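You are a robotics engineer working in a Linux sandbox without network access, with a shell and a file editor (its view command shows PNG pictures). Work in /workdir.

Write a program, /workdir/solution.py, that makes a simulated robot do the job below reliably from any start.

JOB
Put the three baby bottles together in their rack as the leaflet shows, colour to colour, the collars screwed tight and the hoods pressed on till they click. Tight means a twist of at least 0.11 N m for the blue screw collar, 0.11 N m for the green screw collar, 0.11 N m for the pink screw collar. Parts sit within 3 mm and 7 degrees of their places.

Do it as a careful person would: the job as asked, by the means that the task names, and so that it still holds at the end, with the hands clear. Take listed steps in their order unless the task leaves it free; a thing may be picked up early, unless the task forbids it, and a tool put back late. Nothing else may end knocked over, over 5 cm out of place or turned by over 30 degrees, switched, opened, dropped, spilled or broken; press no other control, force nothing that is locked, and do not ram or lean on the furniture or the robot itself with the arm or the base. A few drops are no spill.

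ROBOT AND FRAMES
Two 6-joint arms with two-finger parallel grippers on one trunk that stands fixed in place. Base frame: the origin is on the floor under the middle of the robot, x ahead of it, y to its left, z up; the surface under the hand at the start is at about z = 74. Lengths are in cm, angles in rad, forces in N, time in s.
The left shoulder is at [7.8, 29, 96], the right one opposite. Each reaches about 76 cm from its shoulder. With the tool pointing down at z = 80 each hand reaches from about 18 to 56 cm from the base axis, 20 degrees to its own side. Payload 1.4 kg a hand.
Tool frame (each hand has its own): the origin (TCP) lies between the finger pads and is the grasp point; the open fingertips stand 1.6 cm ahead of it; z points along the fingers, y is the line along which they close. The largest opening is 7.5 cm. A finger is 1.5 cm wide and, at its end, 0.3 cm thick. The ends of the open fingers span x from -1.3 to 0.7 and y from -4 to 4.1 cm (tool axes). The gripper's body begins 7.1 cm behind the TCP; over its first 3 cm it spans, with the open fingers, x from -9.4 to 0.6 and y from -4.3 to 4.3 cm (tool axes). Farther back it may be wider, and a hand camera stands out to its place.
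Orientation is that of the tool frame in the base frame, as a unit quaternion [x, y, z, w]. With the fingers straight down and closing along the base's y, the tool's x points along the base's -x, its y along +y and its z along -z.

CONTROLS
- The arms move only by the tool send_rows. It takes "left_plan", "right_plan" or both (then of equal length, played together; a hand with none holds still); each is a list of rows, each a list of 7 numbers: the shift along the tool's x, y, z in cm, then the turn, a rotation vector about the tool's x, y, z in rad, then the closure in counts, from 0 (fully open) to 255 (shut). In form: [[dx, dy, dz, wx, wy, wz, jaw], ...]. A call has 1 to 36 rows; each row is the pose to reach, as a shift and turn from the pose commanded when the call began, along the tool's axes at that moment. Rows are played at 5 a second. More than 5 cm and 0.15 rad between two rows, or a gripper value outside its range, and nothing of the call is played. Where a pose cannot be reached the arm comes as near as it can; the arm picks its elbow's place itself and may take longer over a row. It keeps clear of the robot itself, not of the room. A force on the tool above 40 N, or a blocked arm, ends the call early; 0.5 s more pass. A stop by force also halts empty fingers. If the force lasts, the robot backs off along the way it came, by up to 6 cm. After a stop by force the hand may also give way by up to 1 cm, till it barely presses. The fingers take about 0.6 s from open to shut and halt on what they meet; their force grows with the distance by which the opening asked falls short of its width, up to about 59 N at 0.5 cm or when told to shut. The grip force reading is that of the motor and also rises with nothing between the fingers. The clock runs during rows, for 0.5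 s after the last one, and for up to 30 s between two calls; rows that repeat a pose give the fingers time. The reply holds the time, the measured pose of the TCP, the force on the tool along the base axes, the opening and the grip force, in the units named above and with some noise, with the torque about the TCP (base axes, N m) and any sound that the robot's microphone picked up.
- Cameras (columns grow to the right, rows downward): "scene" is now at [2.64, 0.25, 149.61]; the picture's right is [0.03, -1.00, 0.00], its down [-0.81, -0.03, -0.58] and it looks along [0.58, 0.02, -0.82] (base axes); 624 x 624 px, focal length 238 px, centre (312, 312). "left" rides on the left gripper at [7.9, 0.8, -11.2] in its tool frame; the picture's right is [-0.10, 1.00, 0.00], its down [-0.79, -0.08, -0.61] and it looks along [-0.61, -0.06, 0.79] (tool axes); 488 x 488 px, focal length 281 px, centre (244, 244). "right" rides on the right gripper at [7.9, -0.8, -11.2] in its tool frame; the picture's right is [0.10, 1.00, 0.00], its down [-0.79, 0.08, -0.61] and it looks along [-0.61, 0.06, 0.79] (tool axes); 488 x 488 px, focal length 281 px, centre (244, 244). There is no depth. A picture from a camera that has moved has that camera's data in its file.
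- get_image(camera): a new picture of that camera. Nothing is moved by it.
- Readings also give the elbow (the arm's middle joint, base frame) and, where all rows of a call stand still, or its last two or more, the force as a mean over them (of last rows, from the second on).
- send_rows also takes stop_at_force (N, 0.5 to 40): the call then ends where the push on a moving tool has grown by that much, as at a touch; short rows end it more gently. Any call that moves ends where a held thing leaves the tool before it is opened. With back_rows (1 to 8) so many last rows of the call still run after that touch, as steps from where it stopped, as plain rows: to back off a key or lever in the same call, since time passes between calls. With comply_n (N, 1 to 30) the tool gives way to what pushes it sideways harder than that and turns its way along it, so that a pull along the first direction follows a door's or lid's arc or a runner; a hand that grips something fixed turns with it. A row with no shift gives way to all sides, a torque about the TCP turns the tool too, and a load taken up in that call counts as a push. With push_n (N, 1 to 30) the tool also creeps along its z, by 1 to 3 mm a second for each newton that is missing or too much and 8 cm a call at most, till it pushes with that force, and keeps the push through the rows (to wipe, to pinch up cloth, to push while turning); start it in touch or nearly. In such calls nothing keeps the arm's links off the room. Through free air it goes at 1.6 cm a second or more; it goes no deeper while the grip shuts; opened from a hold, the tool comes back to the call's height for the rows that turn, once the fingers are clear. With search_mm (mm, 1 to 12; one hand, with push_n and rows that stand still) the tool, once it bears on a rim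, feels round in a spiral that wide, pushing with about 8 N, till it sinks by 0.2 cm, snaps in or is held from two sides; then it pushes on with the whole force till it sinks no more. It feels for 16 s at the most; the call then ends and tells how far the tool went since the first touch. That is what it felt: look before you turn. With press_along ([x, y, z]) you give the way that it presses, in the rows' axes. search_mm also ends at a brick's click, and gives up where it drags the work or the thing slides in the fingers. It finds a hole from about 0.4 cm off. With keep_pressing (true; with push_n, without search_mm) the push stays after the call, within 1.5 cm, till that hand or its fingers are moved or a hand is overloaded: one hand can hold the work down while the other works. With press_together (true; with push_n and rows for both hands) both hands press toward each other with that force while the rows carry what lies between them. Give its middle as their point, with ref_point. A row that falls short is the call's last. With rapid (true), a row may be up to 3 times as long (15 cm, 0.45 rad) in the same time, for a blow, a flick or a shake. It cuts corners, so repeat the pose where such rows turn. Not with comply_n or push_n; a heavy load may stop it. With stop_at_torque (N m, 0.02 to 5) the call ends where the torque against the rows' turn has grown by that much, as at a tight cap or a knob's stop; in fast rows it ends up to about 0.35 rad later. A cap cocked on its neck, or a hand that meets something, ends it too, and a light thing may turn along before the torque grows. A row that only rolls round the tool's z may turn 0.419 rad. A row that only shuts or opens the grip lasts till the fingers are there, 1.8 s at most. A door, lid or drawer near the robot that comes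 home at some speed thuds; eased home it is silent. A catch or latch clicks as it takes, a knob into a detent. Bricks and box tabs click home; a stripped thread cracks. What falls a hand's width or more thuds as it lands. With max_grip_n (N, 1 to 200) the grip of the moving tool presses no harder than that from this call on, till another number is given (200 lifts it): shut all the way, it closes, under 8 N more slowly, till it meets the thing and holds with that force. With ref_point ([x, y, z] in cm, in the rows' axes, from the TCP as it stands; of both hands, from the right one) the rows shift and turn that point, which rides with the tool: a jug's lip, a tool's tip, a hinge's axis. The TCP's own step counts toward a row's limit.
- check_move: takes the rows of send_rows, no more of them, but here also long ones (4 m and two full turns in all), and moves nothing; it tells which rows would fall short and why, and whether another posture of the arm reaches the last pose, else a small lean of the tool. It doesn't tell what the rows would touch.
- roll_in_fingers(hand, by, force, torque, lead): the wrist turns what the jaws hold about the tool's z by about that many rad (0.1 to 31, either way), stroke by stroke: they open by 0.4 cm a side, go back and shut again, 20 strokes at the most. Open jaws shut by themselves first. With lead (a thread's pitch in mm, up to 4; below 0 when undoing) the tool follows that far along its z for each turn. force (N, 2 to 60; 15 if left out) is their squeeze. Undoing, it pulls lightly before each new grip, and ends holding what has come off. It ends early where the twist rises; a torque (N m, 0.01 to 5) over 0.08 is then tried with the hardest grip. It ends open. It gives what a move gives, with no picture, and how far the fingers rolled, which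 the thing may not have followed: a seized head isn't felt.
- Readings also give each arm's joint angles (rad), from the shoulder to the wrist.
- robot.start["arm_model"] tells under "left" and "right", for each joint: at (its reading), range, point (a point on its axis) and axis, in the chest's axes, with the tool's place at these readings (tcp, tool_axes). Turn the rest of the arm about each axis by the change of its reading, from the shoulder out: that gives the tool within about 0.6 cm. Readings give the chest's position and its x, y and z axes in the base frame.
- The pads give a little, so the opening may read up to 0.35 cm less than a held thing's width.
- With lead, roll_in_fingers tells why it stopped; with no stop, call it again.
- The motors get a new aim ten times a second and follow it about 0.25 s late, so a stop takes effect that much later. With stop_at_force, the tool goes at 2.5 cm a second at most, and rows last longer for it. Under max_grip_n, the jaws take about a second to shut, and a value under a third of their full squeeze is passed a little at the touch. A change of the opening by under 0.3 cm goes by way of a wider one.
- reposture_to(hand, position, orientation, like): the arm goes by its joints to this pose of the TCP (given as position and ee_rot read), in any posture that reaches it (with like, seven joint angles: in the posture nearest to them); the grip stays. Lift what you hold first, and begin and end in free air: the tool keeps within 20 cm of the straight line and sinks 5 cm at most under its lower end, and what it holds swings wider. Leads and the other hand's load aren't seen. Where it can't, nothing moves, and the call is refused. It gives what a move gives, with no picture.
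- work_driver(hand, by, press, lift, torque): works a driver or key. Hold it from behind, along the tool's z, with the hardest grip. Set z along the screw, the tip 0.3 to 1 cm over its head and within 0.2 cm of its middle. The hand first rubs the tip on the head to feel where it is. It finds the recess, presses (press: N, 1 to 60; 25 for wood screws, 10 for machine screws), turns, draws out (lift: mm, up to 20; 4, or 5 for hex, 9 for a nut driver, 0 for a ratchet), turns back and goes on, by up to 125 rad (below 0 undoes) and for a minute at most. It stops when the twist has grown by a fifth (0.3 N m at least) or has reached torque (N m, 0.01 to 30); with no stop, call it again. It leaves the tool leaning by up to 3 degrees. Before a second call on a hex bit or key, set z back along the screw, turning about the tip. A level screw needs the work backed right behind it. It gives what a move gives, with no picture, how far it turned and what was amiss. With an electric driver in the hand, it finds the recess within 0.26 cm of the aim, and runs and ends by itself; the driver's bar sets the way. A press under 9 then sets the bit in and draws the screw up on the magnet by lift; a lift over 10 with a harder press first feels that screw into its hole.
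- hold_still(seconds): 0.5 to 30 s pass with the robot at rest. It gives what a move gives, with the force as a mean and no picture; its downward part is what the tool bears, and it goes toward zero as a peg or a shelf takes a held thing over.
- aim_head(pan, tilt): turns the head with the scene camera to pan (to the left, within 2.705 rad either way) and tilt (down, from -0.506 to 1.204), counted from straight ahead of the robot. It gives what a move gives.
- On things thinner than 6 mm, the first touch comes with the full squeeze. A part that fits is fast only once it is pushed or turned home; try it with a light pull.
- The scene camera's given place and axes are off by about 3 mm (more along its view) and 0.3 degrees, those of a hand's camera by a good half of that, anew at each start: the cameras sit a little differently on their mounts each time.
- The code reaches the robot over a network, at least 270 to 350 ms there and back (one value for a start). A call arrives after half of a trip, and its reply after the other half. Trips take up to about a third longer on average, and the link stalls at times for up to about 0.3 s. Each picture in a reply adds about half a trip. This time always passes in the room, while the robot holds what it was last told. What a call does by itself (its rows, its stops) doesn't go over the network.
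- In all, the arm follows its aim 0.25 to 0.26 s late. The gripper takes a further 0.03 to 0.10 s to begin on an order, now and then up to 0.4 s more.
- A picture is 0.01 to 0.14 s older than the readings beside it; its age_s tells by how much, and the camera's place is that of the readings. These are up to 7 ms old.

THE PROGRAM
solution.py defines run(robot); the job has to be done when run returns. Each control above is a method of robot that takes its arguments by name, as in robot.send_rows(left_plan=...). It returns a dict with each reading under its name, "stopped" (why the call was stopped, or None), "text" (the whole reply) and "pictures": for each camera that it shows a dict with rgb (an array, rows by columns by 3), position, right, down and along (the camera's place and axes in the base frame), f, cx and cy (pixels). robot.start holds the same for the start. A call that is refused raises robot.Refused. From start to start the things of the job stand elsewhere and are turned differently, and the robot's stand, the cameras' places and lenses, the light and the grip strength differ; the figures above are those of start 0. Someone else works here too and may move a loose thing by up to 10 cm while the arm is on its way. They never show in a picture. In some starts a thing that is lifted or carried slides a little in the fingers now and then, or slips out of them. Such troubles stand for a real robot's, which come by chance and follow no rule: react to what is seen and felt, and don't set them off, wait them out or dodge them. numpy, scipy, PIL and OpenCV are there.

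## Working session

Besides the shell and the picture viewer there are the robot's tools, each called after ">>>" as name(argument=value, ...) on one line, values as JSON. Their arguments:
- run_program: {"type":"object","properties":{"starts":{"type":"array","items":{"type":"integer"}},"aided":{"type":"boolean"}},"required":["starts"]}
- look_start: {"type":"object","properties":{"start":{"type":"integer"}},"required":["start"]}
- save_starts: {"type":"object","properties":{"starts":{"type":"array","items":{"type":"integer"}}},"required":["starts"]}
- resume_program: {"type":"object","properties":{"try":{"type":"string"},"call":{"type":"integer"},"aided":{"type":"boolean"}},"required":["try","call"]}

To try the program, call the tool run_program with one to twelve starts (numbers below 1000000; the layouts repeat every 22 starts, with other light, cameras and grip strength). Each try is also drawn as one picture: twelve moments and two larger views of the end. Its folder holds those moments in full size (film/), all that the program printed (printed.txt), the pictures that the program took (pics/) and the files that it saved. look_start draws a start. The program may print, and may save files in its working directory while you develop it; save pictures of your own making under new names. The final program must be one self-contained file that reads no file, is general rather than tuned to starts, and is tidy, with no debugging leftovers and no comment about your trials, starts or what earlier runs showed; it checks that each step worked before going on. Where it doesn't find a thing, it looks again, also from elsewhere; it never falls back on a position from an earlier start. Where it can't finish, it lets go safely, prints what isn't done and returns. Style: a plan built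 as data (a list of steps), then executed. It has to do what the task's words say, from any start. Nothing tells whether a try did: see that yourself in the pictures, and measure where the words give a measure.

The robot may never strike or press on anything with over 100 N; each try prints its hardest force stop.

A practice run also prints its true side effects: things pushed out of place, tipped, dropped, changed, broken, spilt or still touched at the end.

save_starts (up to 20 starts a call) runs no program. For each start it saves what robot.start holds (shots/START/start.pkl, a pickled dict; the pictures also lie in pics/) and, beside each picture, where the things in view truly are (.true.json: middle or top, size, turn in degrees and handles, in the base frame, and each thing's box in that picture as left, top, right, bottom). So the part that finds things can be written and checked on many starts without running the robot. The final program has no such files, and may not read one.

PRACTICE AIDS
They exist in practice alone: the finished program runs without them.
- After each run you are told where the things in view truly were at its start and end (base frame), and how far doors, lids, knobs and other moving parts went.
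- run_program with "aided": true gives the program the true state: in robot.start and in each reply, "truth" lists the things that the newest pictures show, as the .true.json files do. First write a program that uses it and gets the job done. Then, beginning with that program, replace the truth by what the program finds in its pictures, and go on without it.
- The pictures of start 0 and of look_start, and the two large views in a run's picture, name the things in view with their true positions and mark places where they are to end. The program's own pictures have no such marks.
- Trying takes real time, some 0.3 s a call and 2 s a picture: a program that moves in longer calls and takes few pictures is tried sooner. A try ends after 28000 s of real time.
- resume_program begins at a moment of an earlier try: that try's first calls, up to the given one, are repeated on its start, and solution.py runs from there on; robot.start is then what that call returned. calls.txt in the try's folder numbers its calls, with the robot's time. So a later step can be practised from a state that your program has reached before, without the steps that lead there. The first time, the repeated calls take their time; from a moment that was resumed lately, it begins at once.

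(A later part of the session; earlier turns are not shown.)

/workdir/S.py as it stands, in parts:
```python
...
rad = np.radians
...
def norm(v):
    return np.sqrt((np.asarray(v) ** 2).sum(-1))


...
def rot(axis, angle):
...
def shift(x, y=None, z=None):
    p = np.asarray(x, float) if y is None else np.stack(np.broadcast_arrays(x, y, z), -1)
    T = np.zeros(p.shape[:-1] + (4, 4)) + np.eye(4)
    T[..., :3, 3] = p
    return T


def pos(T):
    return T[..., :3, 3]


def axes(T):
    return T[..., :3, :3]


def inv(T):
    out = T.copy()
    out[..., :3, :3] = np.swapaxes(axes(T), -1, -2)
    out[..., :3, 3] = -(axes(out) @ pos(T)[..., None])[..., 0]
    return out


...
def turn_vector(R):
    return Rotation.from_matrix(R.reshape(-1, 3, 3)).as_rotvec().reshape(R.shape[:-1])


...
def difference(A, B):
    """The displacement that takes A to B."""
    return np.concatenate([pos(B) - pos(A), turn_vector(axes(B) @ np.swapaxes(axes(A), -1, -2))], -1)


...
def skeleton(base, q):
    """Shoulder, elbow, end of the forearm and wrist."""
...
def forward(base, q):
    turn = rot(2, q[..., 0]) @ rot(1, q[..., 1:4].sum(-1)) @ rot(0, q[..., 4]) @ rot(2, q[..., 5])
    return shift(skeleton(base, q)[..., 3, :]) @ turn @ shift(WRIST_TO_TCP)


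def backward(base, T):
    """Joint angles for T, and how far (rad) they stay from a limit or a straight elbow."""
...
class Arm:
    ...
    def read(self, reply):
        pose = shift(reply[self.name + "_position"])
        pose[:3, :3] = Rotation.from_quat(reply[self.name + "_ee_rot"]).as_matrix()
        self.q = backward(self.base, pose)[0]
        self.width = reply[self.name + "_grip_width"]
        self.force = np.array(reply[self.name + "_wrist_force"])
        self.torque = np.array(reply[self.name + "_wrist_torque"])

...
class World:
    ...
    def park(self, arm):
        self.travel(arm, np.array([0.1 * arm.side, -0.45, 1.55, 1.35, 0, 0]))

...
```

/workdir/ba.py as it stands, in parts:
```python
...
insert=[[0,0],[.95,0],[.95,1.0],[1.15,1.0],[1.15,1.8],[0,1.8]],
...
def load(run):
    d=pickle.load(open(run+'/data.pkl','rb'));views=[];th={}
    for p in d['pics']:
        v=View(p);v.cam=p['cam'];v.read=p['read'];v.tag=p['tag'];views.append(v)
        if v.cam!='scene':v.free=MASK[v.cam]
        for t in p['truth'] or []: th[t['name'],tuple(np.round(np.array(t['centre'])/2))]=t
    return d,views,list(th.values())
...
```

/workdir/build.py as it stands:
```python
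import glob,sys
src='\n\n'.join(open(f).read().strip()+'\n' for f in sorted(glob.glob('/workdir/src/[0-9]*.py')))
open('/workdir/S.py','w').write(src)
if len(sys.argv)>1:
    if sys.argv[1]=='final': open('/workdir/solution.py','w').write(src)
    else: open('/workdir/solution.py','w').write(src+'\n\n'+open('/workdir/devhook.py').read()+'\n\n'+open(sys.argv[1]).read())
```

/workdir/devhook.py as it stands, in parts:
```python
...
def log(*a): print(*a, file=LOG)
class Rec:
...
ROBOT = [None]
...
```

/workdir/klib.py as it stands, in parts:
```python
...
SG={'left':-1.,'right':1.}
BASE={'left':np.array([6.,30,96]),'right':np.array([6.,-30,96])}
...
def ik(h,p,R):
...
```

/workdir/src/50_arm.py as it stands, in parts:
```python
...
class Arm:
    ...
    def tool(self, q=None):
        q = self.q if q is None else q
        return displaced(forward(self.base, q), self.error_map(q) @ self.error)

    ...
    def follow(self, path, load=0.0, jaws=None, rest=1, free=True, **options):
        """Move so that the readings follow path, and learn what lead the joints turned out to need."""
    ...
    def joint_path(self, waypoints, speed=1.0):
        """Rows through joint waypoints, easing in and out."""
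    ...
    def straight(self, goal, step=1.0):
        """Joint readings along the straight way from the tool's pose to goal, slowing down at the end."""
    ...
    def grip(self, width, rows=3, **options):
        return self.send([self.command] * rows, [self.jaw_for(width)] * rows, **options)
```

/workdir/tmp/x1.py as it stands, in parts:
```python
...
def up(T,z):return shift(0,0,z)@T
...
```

View /workdir/tmp/a.png

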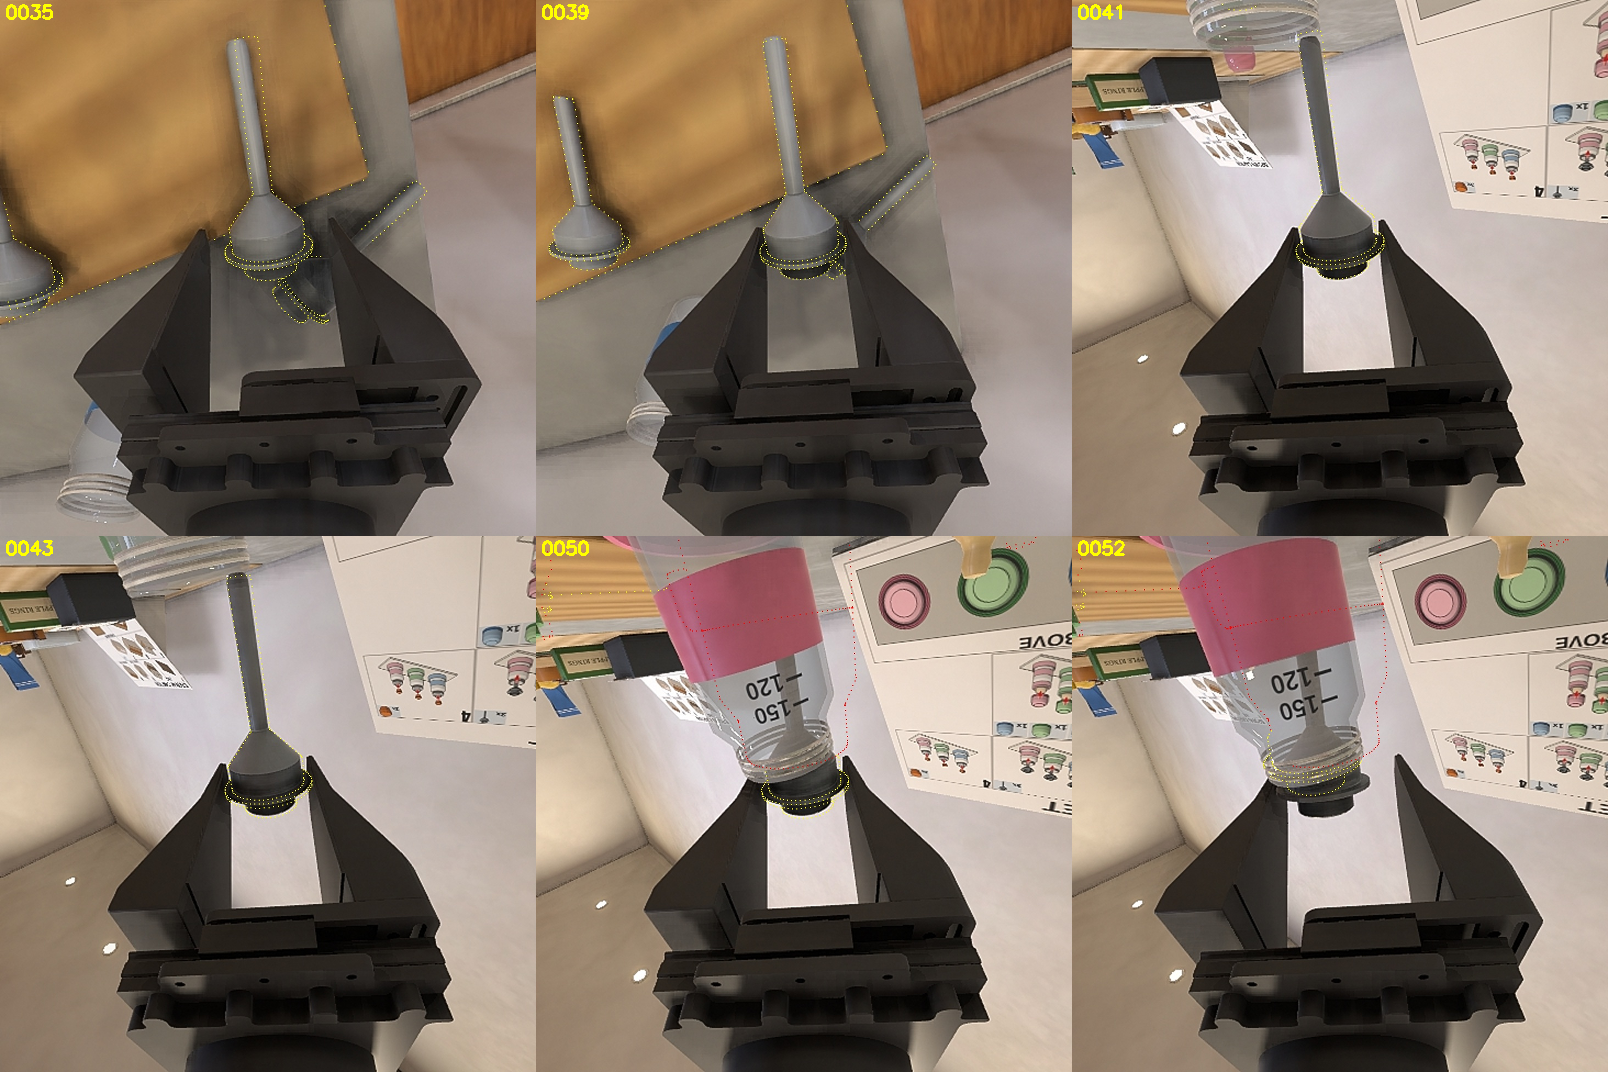

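```bash
cd /workdir && cat tmp/x1.py > tmp/e.py; cat >> tmp/e.py <<'E'
def run(robot):
    rob=ROBOT[0]=Rec(robot);w=World(rob);L,R=w.arms;w.park(R)
    def sweep(tag,Q):
        Q=np.array(Q);st=inv(forward(L.base,L.command))@forward(L.base,Q)
        t=robot.check_move(left_plan=np.c_[pos(st),turn_vector(axes(st)),np.zeros(len(Q))].tolist())['text'];log(tag,t[:420].replace('\n',' | '))
    for q23 in((.79,1.88),(.3,1.5),(.3,2.5)):
      for j5,j6 in((0,0),(0,1.2),(0,-1.2),(.7,0),(-.7,0)):
        q0=np.array([-.5,*q23,0,j5,j6]);
        sweep(f'j4 0..-1.5 step .06 from row 6 {q23} {j5} {j6}',list(np.linspace(L.q,q0,7)[1:])+[q0+[0,0,0,-.06*k,0,0] for k in range(1,26)])
    for j5,j6 in((0,0),(0,1.9),(1.,0),(1.,1.5),(1.,-1.5),(1.4,1.5),(1.4,-1.5)):
        q0=np.array([-.3,.3,1.4,0,j5,j6]);sweep(f'j4 0..1.5 {j5} {j6}',list(np.linspace(L.q,q0,7)[1:])+[q0+[0,0,0,.06*k,0,0] for k in range(1,26)])
    for tilt in(0,20,40):
      for y in(30,10):
        Q=[backward(L.base,shift(x,y,77)@rot(2,np.arctan2(y-30,x-6))@rot(1,np.pi-rad(tilt)))[0] for x in np.arange(44,17,-1.)]
        sweep(f'x 44.. tilt {tilt} y {y}',list(np.linspace(L.q,Q[0],5)[1:])+Q[1:])
    L.follow(L.straight(up(L.tool(),2)))
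    for k in range(3):
        log('cmd-q',(L.command-L.q)*1e3);r=L.follow(L.straight(up(L.tool(),1-2*(k%2))),stop_at_force=.5);log(r['stopped'],r['text'][-300:]);L.grip(5);log('after',(L.command-L.q)*1e3)
    L.follow(L.joint_path([np.array([-.6,.6,1.5,.3,0,0])]))
E
python3 build.py tmp/e.py
```

```text
(no output)
```

>>> run_program(starts=[0], aided=true)

```text
start 0: the program ran to its end; ended at 26 s after 37 calls; force stops 0; side effects: none; picture: runs/011_start0/film.png
truly, at the start (base frame, cm): blue baby bottle middle [49.1, 46.9, 78.9], turned -101.0 degrees; vent tube middle [47.9, 34.0, 76.1], turned 148.0 degrees; vent insert middle [42.9, 20.4, 75.7], turned 146.0 degrees; bottle teat middle [45.8, -20.5, 77.1], turned -33.0 degrees; green baby bottle middle [76.5, 29.6, 78.9], turned -33.0 degrees; vent tube middle [36.0, 36.6, 76.0], turned 159.0 degrees; vent insert middle [35.5, 19.9, 75.7], turned 39.0 degrees; bottle teat middle [36.2, -40.1, 77.1], turned 78.0 degrees; pink baby bottle middle [37.7, -3.5, 78.9], turned -147.0 degrees; vent tube middle [33.4, 42.5, 75.3], turned 111.0 degrees; vent insert middle [53.8, 26.1, 75.7], turned 56.0 degrees; bottle teat middle [62.0, -7.3, 76.3], turned 125.0 degrees; blue screw collar middle [45.6, -51.4, 75.3], turned 6.0 degrees; blue teat hood middle [45.3, -41.1, 77.2], turned -123.0 degrees; green screw collar middle [46.6, -31.8, 76.1], turned 138.0 degrees; green teat hood middle [62.2, -35.2, 77.2], turned -79.0 degrees
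truly, at the end (base frame, cm): blue baby bottle middle [49.1, 46.9, 78.9], turned -101.0 degrees; vent tube middle [47.9, 34.0, 76.1], turned 148.0 degrees; vent insert middle [42.9, 20.4, 75.7], turned 146.0 degrees; bottle teat middle [45.8, -20.5, 77.1], turned -33.0 degrees; green baby bottle middle [76.5, 29.6, 78.9], turned -33.0 degrees; vent tube middle [36.0, 36.6, 76.0], turned 159.0 degrees; vent insert middle [35.5, 19.9, 75.7], turned 39.0 degrees; bottle teat middle [36.2, -40.1, 77.1], turned 78.0 degrees; pink baby bottle middle [37.7, -3.5, 78.9], turned -147.0 degrees; vent tube middle [33.4, 42.5, 75.3], turned 111.0 degrees; vent insert middle [53.8, 26.1, 75.7], turned 56.0 degrees; bottle teat middle [62.0, -7.3, 76.3], turned 125.0 degrees; blue screw collar middle [45.6, -51.4, 75.3], turned 6.0 degrees; blue teat hood middle [45.3, -41.1, 77.2], turned -123.0 degrees; green screw collar middle [46.6, -31.8, 76.1], turned 138.0 degrees; green teat hood middle [62.2, -35.2, 77.2], turned -79.0 degrees
```

```bash
cd /workdir && R=$(ls -d runs/* | tail -1); cat $R/log.txt | cut -c1-330 | grep -v '^right_\|^left_\|^chest\|^head'
```

```text
  #1 t=2.6 r 8r at [ 27.09 -32.2  115.3 ] miss [-0.37 -0.05  0.38] dq [  6 -18  -1   1  16   9] F [ 0.2  1.2 -3.5] T [ 0.07 -0.1  -0.06] w 7.51
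j4 0..-1.5 step .06 from row 6 (0.79, 1.88) 0 0 every row is in reach
j4 0..-1.5 step .06 from row 6 (0.79, 1.88) 0 1.2 every row is in reach
j4 0..-1.5 step .06 from row 6 (0.79, 1.88) 0 -1.2 every row is in reach
j4 0..-1.5 step .06 from row 6 (0.79, 1.88) 0.7 0 every row is in reach
j4 0..-1.5 step .06 from row 6 (0.79, 1.88) -0.7 0 every row is in reach
j4 0..-1.5 step .06 from row 6 (0.3, 1.5) 0 0 every row is in reach
j4 0..-1.5 step .06 from row 6 (0.3, 1.5) 0 1.2 every row is in reach
j4 0..-1.5 step .06 from row 6 (0.3, 1.5) 0 -1.2 every row is in reach
j4 0..-1.5 step .06 from row 6 (0.3, 1.5) 0.7 0 every row is in reach
j4 0..-1.5 step .06 from row 6 (0.3, 1.5) -0.7 0 every row is in reach
j4 0..-1.5 step .06 from row 6 (0.3, 2.5) 0 0 every row is in reach
j4 0..-1.5 step .06 from row 6 (0.3, 2.5) 0 1.2 every row is in reach
j4 0..-1.5 step .06 from row 6 (0.3, 2.5) 0 -1.2 every row is in reach
j4 0..-1.5 step .06 from row 6 (0.3, 2.5) 0.7 0 every row is in reach
j4 0..-1.5 step .06 from row 6 (0.3, 2.5) -0.7 0 every row is in reach
j4 0..1.5 0 0 every row is in reach
j4 0..1.5 0 1.9 every row is in reach
j4 0..1.5 1.0 0 every row is in reach
j4 0..1.5 1.0 1.5 every row is in reach
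j4 0..1.5 1.0 -1.5 every row is in reach
j4 0..1.5 1.4 1.5 every row is in reach
j4 0..1.5 1.4 -1.5 every row is in reach
x 44.. tilt 0 y 30 left hand would fall short: row 28, 29, 30 (row 28: the arm would meet the robot's body; short by 0.6 cm and 0.0 rad; no clear posture reaches the last pose from here; it does with the tool turned by [-0.192, 0.192, 0.0] rad about the base axes)
x 44.. tilt 0 y 10 left hand would fall short: row 27, 28, 29, 30 (row 27: the arm would meet the robot's body; short by 0.8 cm and 0.017 rad; no clear posture reaches the last pose from here)
x 44.. tilt 20 y 30 left hand would fall short: row 19, 20, 21, 22, 23, 24, 25, 26, 27, 28, 29, 30 (row 19: the arm would meet the robot's body; short by 1.2 cm and 0.0 rad; no clear posture reaches the last pose from here; it does with the tool turned by [0.0, 0.524, 0.0] rad about the base axes)
x 44.. tilt 20 y 10 left hand would fall short: row 23, 24, 25, 26, 27, 28, 29, 30 (row 23: the arm would meet the robot's body; short by 1.2 cm and 0.035 rad; no clear posture reaches the last pose from here)
x 44.. tilt 40 y 30 left hand would fall short: row 17, 18, 19, 20, 21, 22, 23, 24, 25, 26, 27, 28, 29, 30 (row 17: the arm would meet the robot's body; short by 1.2 cm and 0.0 rad; no clear posture reaches the last pose from here)
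x 44.. tilt 40 y 10 left hand would fall short: row 21, 22, 23, 24, 25, 26, 27, 28, 29, 30 (row 21: the arm would meet the robot's body; short by 1.0 cm and 0.017 rad; no clear posture reaches the last pose from here)
  #2 t=14.2 l 5r at [ 29.95  14.43 101.09] miss [-0.06  0.01 -0.1 ] dq [-1  0  4 -2 -1  1] F [-6.3  3.8 -5.7] T [-0.06 -0.09 -0.03] w 7.48
cmd-q [  1.27  19.66 -25.48  14.67   0.82  -0.74]
  #3 t=16.0 !! stopped in row 5 (left hand): the force on the tool changed by as much as was asked; the commanded pose now lies on the row's line, as far along as the tool got stopped in row 5 (left hand): the force on the tool changed by as much as was asked; the commanded pose now lies on the row's line, as far along as the to
  #3 t=16.0 l 4r at [ 30.51  14.2  102.05] miss [ 0.56 -0.23 -0.04] dq [  3  -1  -1 -24   2   1] F [1.4 0.  1.2] T [ 0.    0.02 -0.02] w 7.48
stopped in row 5 (left hand): the force on the tool changed by as much as was asked; the commanded pose now lies on the row's line, as far along as the tool got 8, -1.571]
stopped in row 5 (left hand): the force on the tool changed by as much as was asked; the commanded pose now lies on the row's line, as far along as the tool got
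after [ 0.64  0.13 -0.96  0.82 -0.01 -1.36]
cmd-q [ 0.64  0.13 -0.96  0.82 -0.01 -1.36]
  #5 t=18.9 !! stopped in row 2 (left hand): the force on the tool changed by as much as was asked; the commanded pose now lies on the row's line, as far along as the tool got stopped in row 2 (left hand): the force on the tool changed by as much as was asked; the commanded pose now lies on the row's line, as far along as the to
  #5 t=18.9 l 4r at [ 30.33  14.28 101.79] miss [-0.17  0.09  0.76] dq [ -1   6 -36  40  -2  -3] F [-1.9  1.  -2.3] T [ 0.01  0.01 -0.04] w 4.99
stopped in row 2 (left hand): the force on the tool changed by as much as was asked; the commanded pose now lies on the row's line, as far along as the tool got 8, -1.571]
stopped in row 2 (left hand): the force on the tool changed by as much as was asked; the commanded pose now lies on the row's line, as far along as the tool got
after [ 0.27 -0.26  0.71 -0.46  0.    0.27]
cmd-q [ 0.27 -0.26  0.71 -0.46  0.    0.27]
  #7 t=21.6 !! stopped in row 2 (left hand): the force on the tool changed by as much as was asked; the commanded pose now lies on the row's line, as far along as the tool got stopped in row 2 (left hand): the force on the tool changed by as much as was asked; the commanded pose now lies on the row's line, as far along as the to
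  #7 t=21.6 l 4r at [ 30.59  14.13 102.14] miss [ 0.26 -0.14 -0.66] dq [  0  -6  32 -40   0   0] F [ 2.7 -0.3  2.5] T [0.03 0.   0.02] w 4.99
stopped in row 2 (left hand): the force on the tool changed by as much as was asked; the commanded pose now lies on the row's line, as far along as the tool got 8, -1.571]
stopped in row 2 (left hand): the force on the tool changed by as much as was asked; the commanded pose now lies on the row's line, as far along as the tool got
after [ 0.15  0.43 -0.93  0.5   0.    0.15]
  #9 t=25.9 l 9r at [50.02 -0.33 89.09] miss [-0.61  0.2  -0.82] dq [-5  0 22 -1 -7 -6] F [-0.2  1.9  2.6] T [0.01 0.14 0.04] w 4.99
```

```bash
cd /workdir && sed -n '19,23p' runs/010_start0/calls.txt; head -3 runs/010_start0/calls.txt; cat > solution.py <<'E'
def run(robot):
    def show(r): print({k:r.get(k) for k in('stopped','left_position','left_ee_rot','left_joint angles','left_grip_width','left_wrist_force')},[l for l in r['text'].split('\n') if 'row' in l])
    for j in (255,75):print(robot.check_move(left_plan=[[0,0,0,0,0,0,j]]*3)['text'])
    show(robot.hold_still(seconds=.5))
    show(robot.send_rows(left_plan=[[0,0,0,0,0,0,255]]))
    show(robot.send_rows(left_plan=[[-.02,0,0,0,0,0,75]]*3))
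    show(robot.send_rows(left_plan=[[0,0,0,0,0,0,40]]*3))
E
```

```text
19 33.7 s send_rows
20 34.0 s get_image
21 36.9 s send_rows
22 38.2 s send_rows
23 39.7 s send_rows
1 2.6 s send_rows
2 5.6 s send_rows
3 6.8 s aim_head
```

>>> resume_program(try="010_start0", call=50, aided=true)

```text
start 0: the program ran to its end; ended at 93 s after 6 calls; force stops 0; side effects: bb tube1 is still touched; picture: runs/012_start0/film.png
truly, at the start (base frame, cm): blue baby bottle middle [49.1, 46.9, 78.9], turned -101.0 degrees; vent tube middle [47.9, 34.0, 76.1], turned 148.0 degrees; vent insert middle [42.9, 20.4, 75.7], turned 146.0 degrees; bottle teat middle [45.8, -20.5, 77.1], turned -33.0 degrees; green baby bottle middle [76.5, 29.6, 78.9], turned -33.0 degrees; vent tube middle [36.0, 36.6, 76.0], turned 159.0 degrees; vent insert middle [35.5, 19.9, 75.7], turned 39.0 degrees; bottle teat middle [36.2, -40.1, 77.1], turned 78.0 degrees; pink baby bottle middle [37.7, -3.5, 78.9], turned -147.0 degrees; vent tube middle [33.4, 42.5, 75.3], turned 111.0 degrees; vent insert middle [53.8, 26.1, 75.7], turned 56.0 degrees; bottle teat middle [62.0, -7.3, 76.3], turned 125.0 degrees; blue screw collar middle [45.6, -51.4, 75.3], turned 6.0 degrees; blue teat hood middle [45.3, -41.1, 77.2], turned -123.0 degrees; green screw collar middle [46.6, -31.8, 76.1], turned 138.0 degrees; green teat hood middle [62.2, -35.2, 77.2], turned -79.0 degrees
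truly, at the end (base frame, cm): blue baby bottle middle [49.1, 46.9, 78.9], turned -101.0 degrees; bottle teat middle [45.8, -20.5, 77.1], turned -33.0 degrees; green baby bottle middle [76.5, 29.6, 78.9], turned -33.0 degrees; vent tube middle [51.8, -11.9, 82.6], turned 36.0 degrees; vent insert middle [35.5, 19.9, 75.7], turned 39.0 degrees; bottle teat middle [36.2, -40.1, 77.1], turned 78.0 degrees; pink baby bottle middle [51.1, -11.3, 79.7], turned -152.0 degrees; vent tube middle [33.4, 42.5, 75.3], turned 111.0 degrees; bottle teat middle [62.0, -7.3, 76.3], turned 125.0 degrees; blue screw collar middle [45.6, -51.4, 75.3], turned 6.0 degrees; blue teat hood middle [45.3, -41.1, 77.2], turned -123.0 degrees; green screw collar middle [46.6, -31.8, 76.1], turned 138.0 degrees; green teat hood middle [62.2, -35.2, 77.2], turned -79.0 degrees; pink screw collar middle [39.2, -12.3, 75.3], turned 66.0 degrees; pink teat hood middle [74.5, -55.2, 76.4], turned -82.0 degrees; bottle rack middle [51.2, -2.2, 75.4], turned -90.0 degrees
every row is in reach
every row is in reach
{'stopped': None, 'left_position': [50.73, -11.04, 88.72], 'left_ee_rot': [0.283, 0.682, -0.248, 0.627], 'left_joint angles': [0.735, 0.794, 0.0, 1.881, -1.014, 1.538, -0.021], 'left_grip_width': 3.77, 'left_wrist_force': [0.1, 0.8, 5.1]} []
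{'stopped': None, 'left_position': [50.73, -11.04, 88.72], 'left_ee_rot': [0.282, 0.682, -0.247, 0.628], 'left_joint angles': [0.735, 0.794, 0.0, 1.883, -1.014, 1.538, -0.021], 'left_grip_width': 3.77, 'left_wrist_force': [0.5, 0.4, 5.9]} []
{'stopped': None, 'left_position': [50.53, -11.19, 88.58], 'left_ee_rot': [0.284, 0.682, -0.248, 0.627], 'left_joint angles': [0.74, 0.796, 0.0, 1.883, -1.016, 1.539, -0.021], 'left_grip_width': 5.28, 'left_wrist_force': [1.7, 0.3, 4.4]} []
{'stopped': None, 'left_position': [50.58, -11.19, 88.75], 'left_ee_rot': [0.285, 0.681, -0.248, 0.627], 'left_joint angles': [0.738, 0.794, 0.0, 1.883, -1.016, 1.538, -0.023], 'left_grip_width': 6.28, 'left_wrist_force': [-0.2, -0.5, 0.1]} ["left hand out of reach, approached as far as the arm can: row 1 (row 1: the arm can't take that pose from this posture; short by 0.0 cm and 0.07 rad)"]
```

```bash
cd /workdir && cat > tmp/e3.py <<'E'
import sys; sys.path.insert(0,'/workdir')
from ba import *
import S
from scipy.optimize import least_squares
scenes=pickle.load(open('tmp/scenes2.pkl','rb'))
def grav(q):
    sk=S.skeleton(0,q);T=S.forward(0,q);com=S.pos(T@S.shift(-4.4,0,-11));u=np.stack([np.cos(q[:,0]),np.sin(q[:,0]),0*q[:,0]],1)
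    r=(sk*u[:,None]).sum(-1);c=(com*u).sum(1);ax5=(S.rot(2,q[:,0])@S.rot(1,q[:,1:4].sum(1)))[:,:3,0]
    g5=-np.cross(ax5,com-sk[:,3])[:,2]
    return np.stack([0*c,(c-2+r[:,1]-2+r[:,2]-2)/100,(c-r[:,1]+.8*(r[:,2]-r[:,1]))/50,(c-r[:,2])/8,g5/8,0*c],1)
for si in range(4):
  for h in SG:
    views,B=scenes[si];Q=[];T=[]
    for v in views:
        if v.cam==h and v.np>190:
            p=np.array(v.read[h+'_position']);Rt=Ro.from_quat(v.read[h+'_ee_rot']).as_matrix();dR=v.R@v.R0.T
            Q.append(ik(h,p,Rt)[0]);X=S.shift(v.c+dR@(p-v.c0));X[:3,:3]=dR@Rt;T.append(X)
    Q=np.array(Q);T=np.array(T)
    if len(Q)<9:continue
    G=grav(Q);W=np.array([1]*3+[20.]*3)
    def mA(x):return S.forward(BASE[h],Q+x[:6])@S.shift(x[6:9]*.1)
    def mB(x):return S.forward(BASE[h],Q+x[:6]+G*x[9:15])@S.shift(x[6:9]*.1)
    def mC(x):return S.forward(BASE[h],Q+x[:6]+G*x[9:15])@S.shift(x[6:9]*30)
    def mD(x):
        X=S.forward(BASE[h],Q+np.r_[0,0,0,x[3:6]]);X[:,:3,3]=S.pos(S.forward(BASE[h],Q+G*x[9:15]))+S.axes(S.rot(2,Q[:,0]))@x[6:9]*10;return X
    print(si,h,len(Q))
    for n,m in(('const',mA),('+flex',mB),('+tool',mC),('wrist',mD)):
        o=least_squares(lambda x:np.r_[(S.difference(m(x),T)*W).ravel(),x*1.],np.zeros(15),loss='soft_l1',f_scale=.2);e=S.difference(m(o.x),T)
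        print('  ',n,'med cm',np.median(S.norm(e[:,:3])).round(2),'deg',np.degrees(np.median(S.norm(e[:,3:]))).round(2),np.degrees(o.x[:6]).round(1),(o.x[6:9]*30).round(1) if n=='+tool' else '',np.degrees(o.x[10:14]).round(1))
E
python3 tmp/e3.py
```

```text
0 left 17
   const med cm 0.67 deg 1.24 [ 0.4  4.2 -5.6  6.5 -0.6  0.7]  [0. 0. 0. 0.]
   +flex med cm 0.54 deg 1.02 [ 0.4  7.4  0.   5.6 -0.5  0.7]  [-3.3 -6.1  2.8 -1.2]
   +tool med cm 0.45 deg 0.99 [ 0.1  5.7 -0.7  4.4 -0.6  0.4] [-0.7  0.4 -0.3] [-2.4 -2.8  1.9  1.3]
   wrist med cm 0.36 deg 1.19 [ 0.   0.   0.   5.6 -0.9  0.4]  [ 0.3  0.5  1.5 -4.2]
0 right 15
   const med cm 0.34 deg 0.3 [ 0.8 -2.4  3.5 -3.9  1.2 -0.5]  [0. 0. 0. 0.]
   +flex med cm 0.29 deg 0.29 [ 0.8 -4.1  2.4 -4.1  1.2 -0.5]  [ 1.8  1.2  0.2 -0.2]
   +tool med cm 0.25 deg 0.27 [ 0.9 -4.5  3.8 -3.2  1.2 -0.5] [ 0.4 -0.   0.6] [ 2.2 -1.7  1.1 -0.8]
   wrist med cm 0.29 deg 0.24 [ 0.   0.   0.  -3.   0.9 -1.3]  [ 0.3 -1.2  0.2  0.7]
1 left 17
   const med cm 0.29 deg 0.41 [ 0.2  1.1 -0.9  1.5 -0.3  2.7]  [0. 0. 0. 0.]
   +flex med cm 0.24 deg 0.39 [ 0.2  1.5 -5.3  1.6 -0.3  2.7]  [-0.5  4.6 -0.3  0.9]
   +tool med cm 0.24 deg 0.42 [ 0.1  1.9 -5.2  2.  -0.4  2.5] [0.2 0.1 0.1] [-0.7  3.6  0.1  0.6]
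   wrist med cm 0.29 deg 0.39 [ 0.   0.   0.   1.8 -0.5  2.5]  [0.1 1.9 0.3 1.4]
1 right 14
   const med cm 0.24 deg 0.25 [ 0.4 -1.6  2.3 -1.9 -0.1 -2.5]  [0. 0. 0. 0.]
   +flex med cm 0.2 deg 0.31 [ 0.4 -2.8  3.4 -2.1 -0.1 -2.5]  [ 1.4 -1.   0.4  1.4]
   +tool med cm 0.2 deg 0.26 [ 0.2 -2.7  3.3 -1.5 -0.2 -2.7] [0.3 0.2 0.3] [ 1.5 -2.2  0.9  0.6]
   wrist med cm 0.22 deg 0.25 [ 0.   0.   0.  -1.3 -0.2 -2.9]  [ 0.4 -0.8  0.6  2.7]
2 left 14
   const med cm 0.42 deg 0.8 [ 0.5  0.9 -1.   2.2  0.1  0.1]  [0. 0. 0. 0.]
   +flex med cm 0.3 deg 0.78 [ 0.5  2.1 -8.3  2.1  0.   0. ]  [-1.2  7.5  0.2  0.9]
   +tool med cm 0.27 deg 0.78 [ 0.3  1.6 -8.1  1.6  0.  -0.1] [-0.3  0.2 -0.2] [-0.9  8.3 -0.2  1.8]
   wrist med cm 0.24 deg 0.89 [ 0.   0.   0.   2.3 -0.2 -0.4]  [-0.5  2.7  1.7 -0. ]
2 right 9
   const med cm 0.26 deg 0.47 [ 0.6 -1.   1.2  0.3  1.6  0.2]  [0. 0. 0. 0.]
   +flex med cm 0.22 deg 0.61 [ 0.6 -1.5 -3.7  0.   1.6  0.3]  [0.5 5.  0.6 1.4]
   +tool med cm 0.21 deg 0.57 [ 0.8 -0.7 -3.6 -0.2  1.7  0.5] [ 0.  -0.2 -0.3] [ 0.1  5.  -0.   0.4]
   wrist med cm 0.2 deg 0.52 [ 0.   0.   0.   0.5  1.5 -0.3]  [-0.2  0.2  1.6  1.6]
3 left 13
   const med cm 0.42 deg 0.37 [ 0.4  1.9 -2.6  3.2  0.5  6.8]  [0. 0. 0. 0.]
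   +flex med cm 0.33 deg 0.37 [ 0.4  3.  -5.5  3.2  0.5  6.7]  [-1.1  2.9  0.1  1. ]
   +tool med cm 0.33 deg 0.42 [ 0.2  3.4 -4.8  3.1  0.5  6.6] [ 0.1  0.1 -0.1] [-1.3  2.   0.2  0.6]
   wrist med cm 0.35 deg 0.46 [0.  0.  0.  2.6 0.3 6.4]  [ 0.2  2.5 -0.7  0. ]
3 right 12
   const med cm 0.18 deg 0.29 [-0.5  0.8 -0.6  1.2 -0.5 -0.8]  [0. 0. 0. 0.]
   +flex med cm 0.17 deg 0.29 [-0.5  1.1 -0.9  1.2 -0.5 -0.8]  [-0.4  0.3  0.   1.1]
   +tool med cm 0.17 deg 0.27 [-0.6  0.9 -1.   1.1 -0.6 -0.9] [-0.2  0.1 -0. ] [-0.4  0.9 -0.1  1.8]
   wrist med cm 0.2 deg 0.28 [ 0.   0.   0.   1.4 -0.4 -0.3]  [ 0.   1.2 -0.2 -0.6]
```

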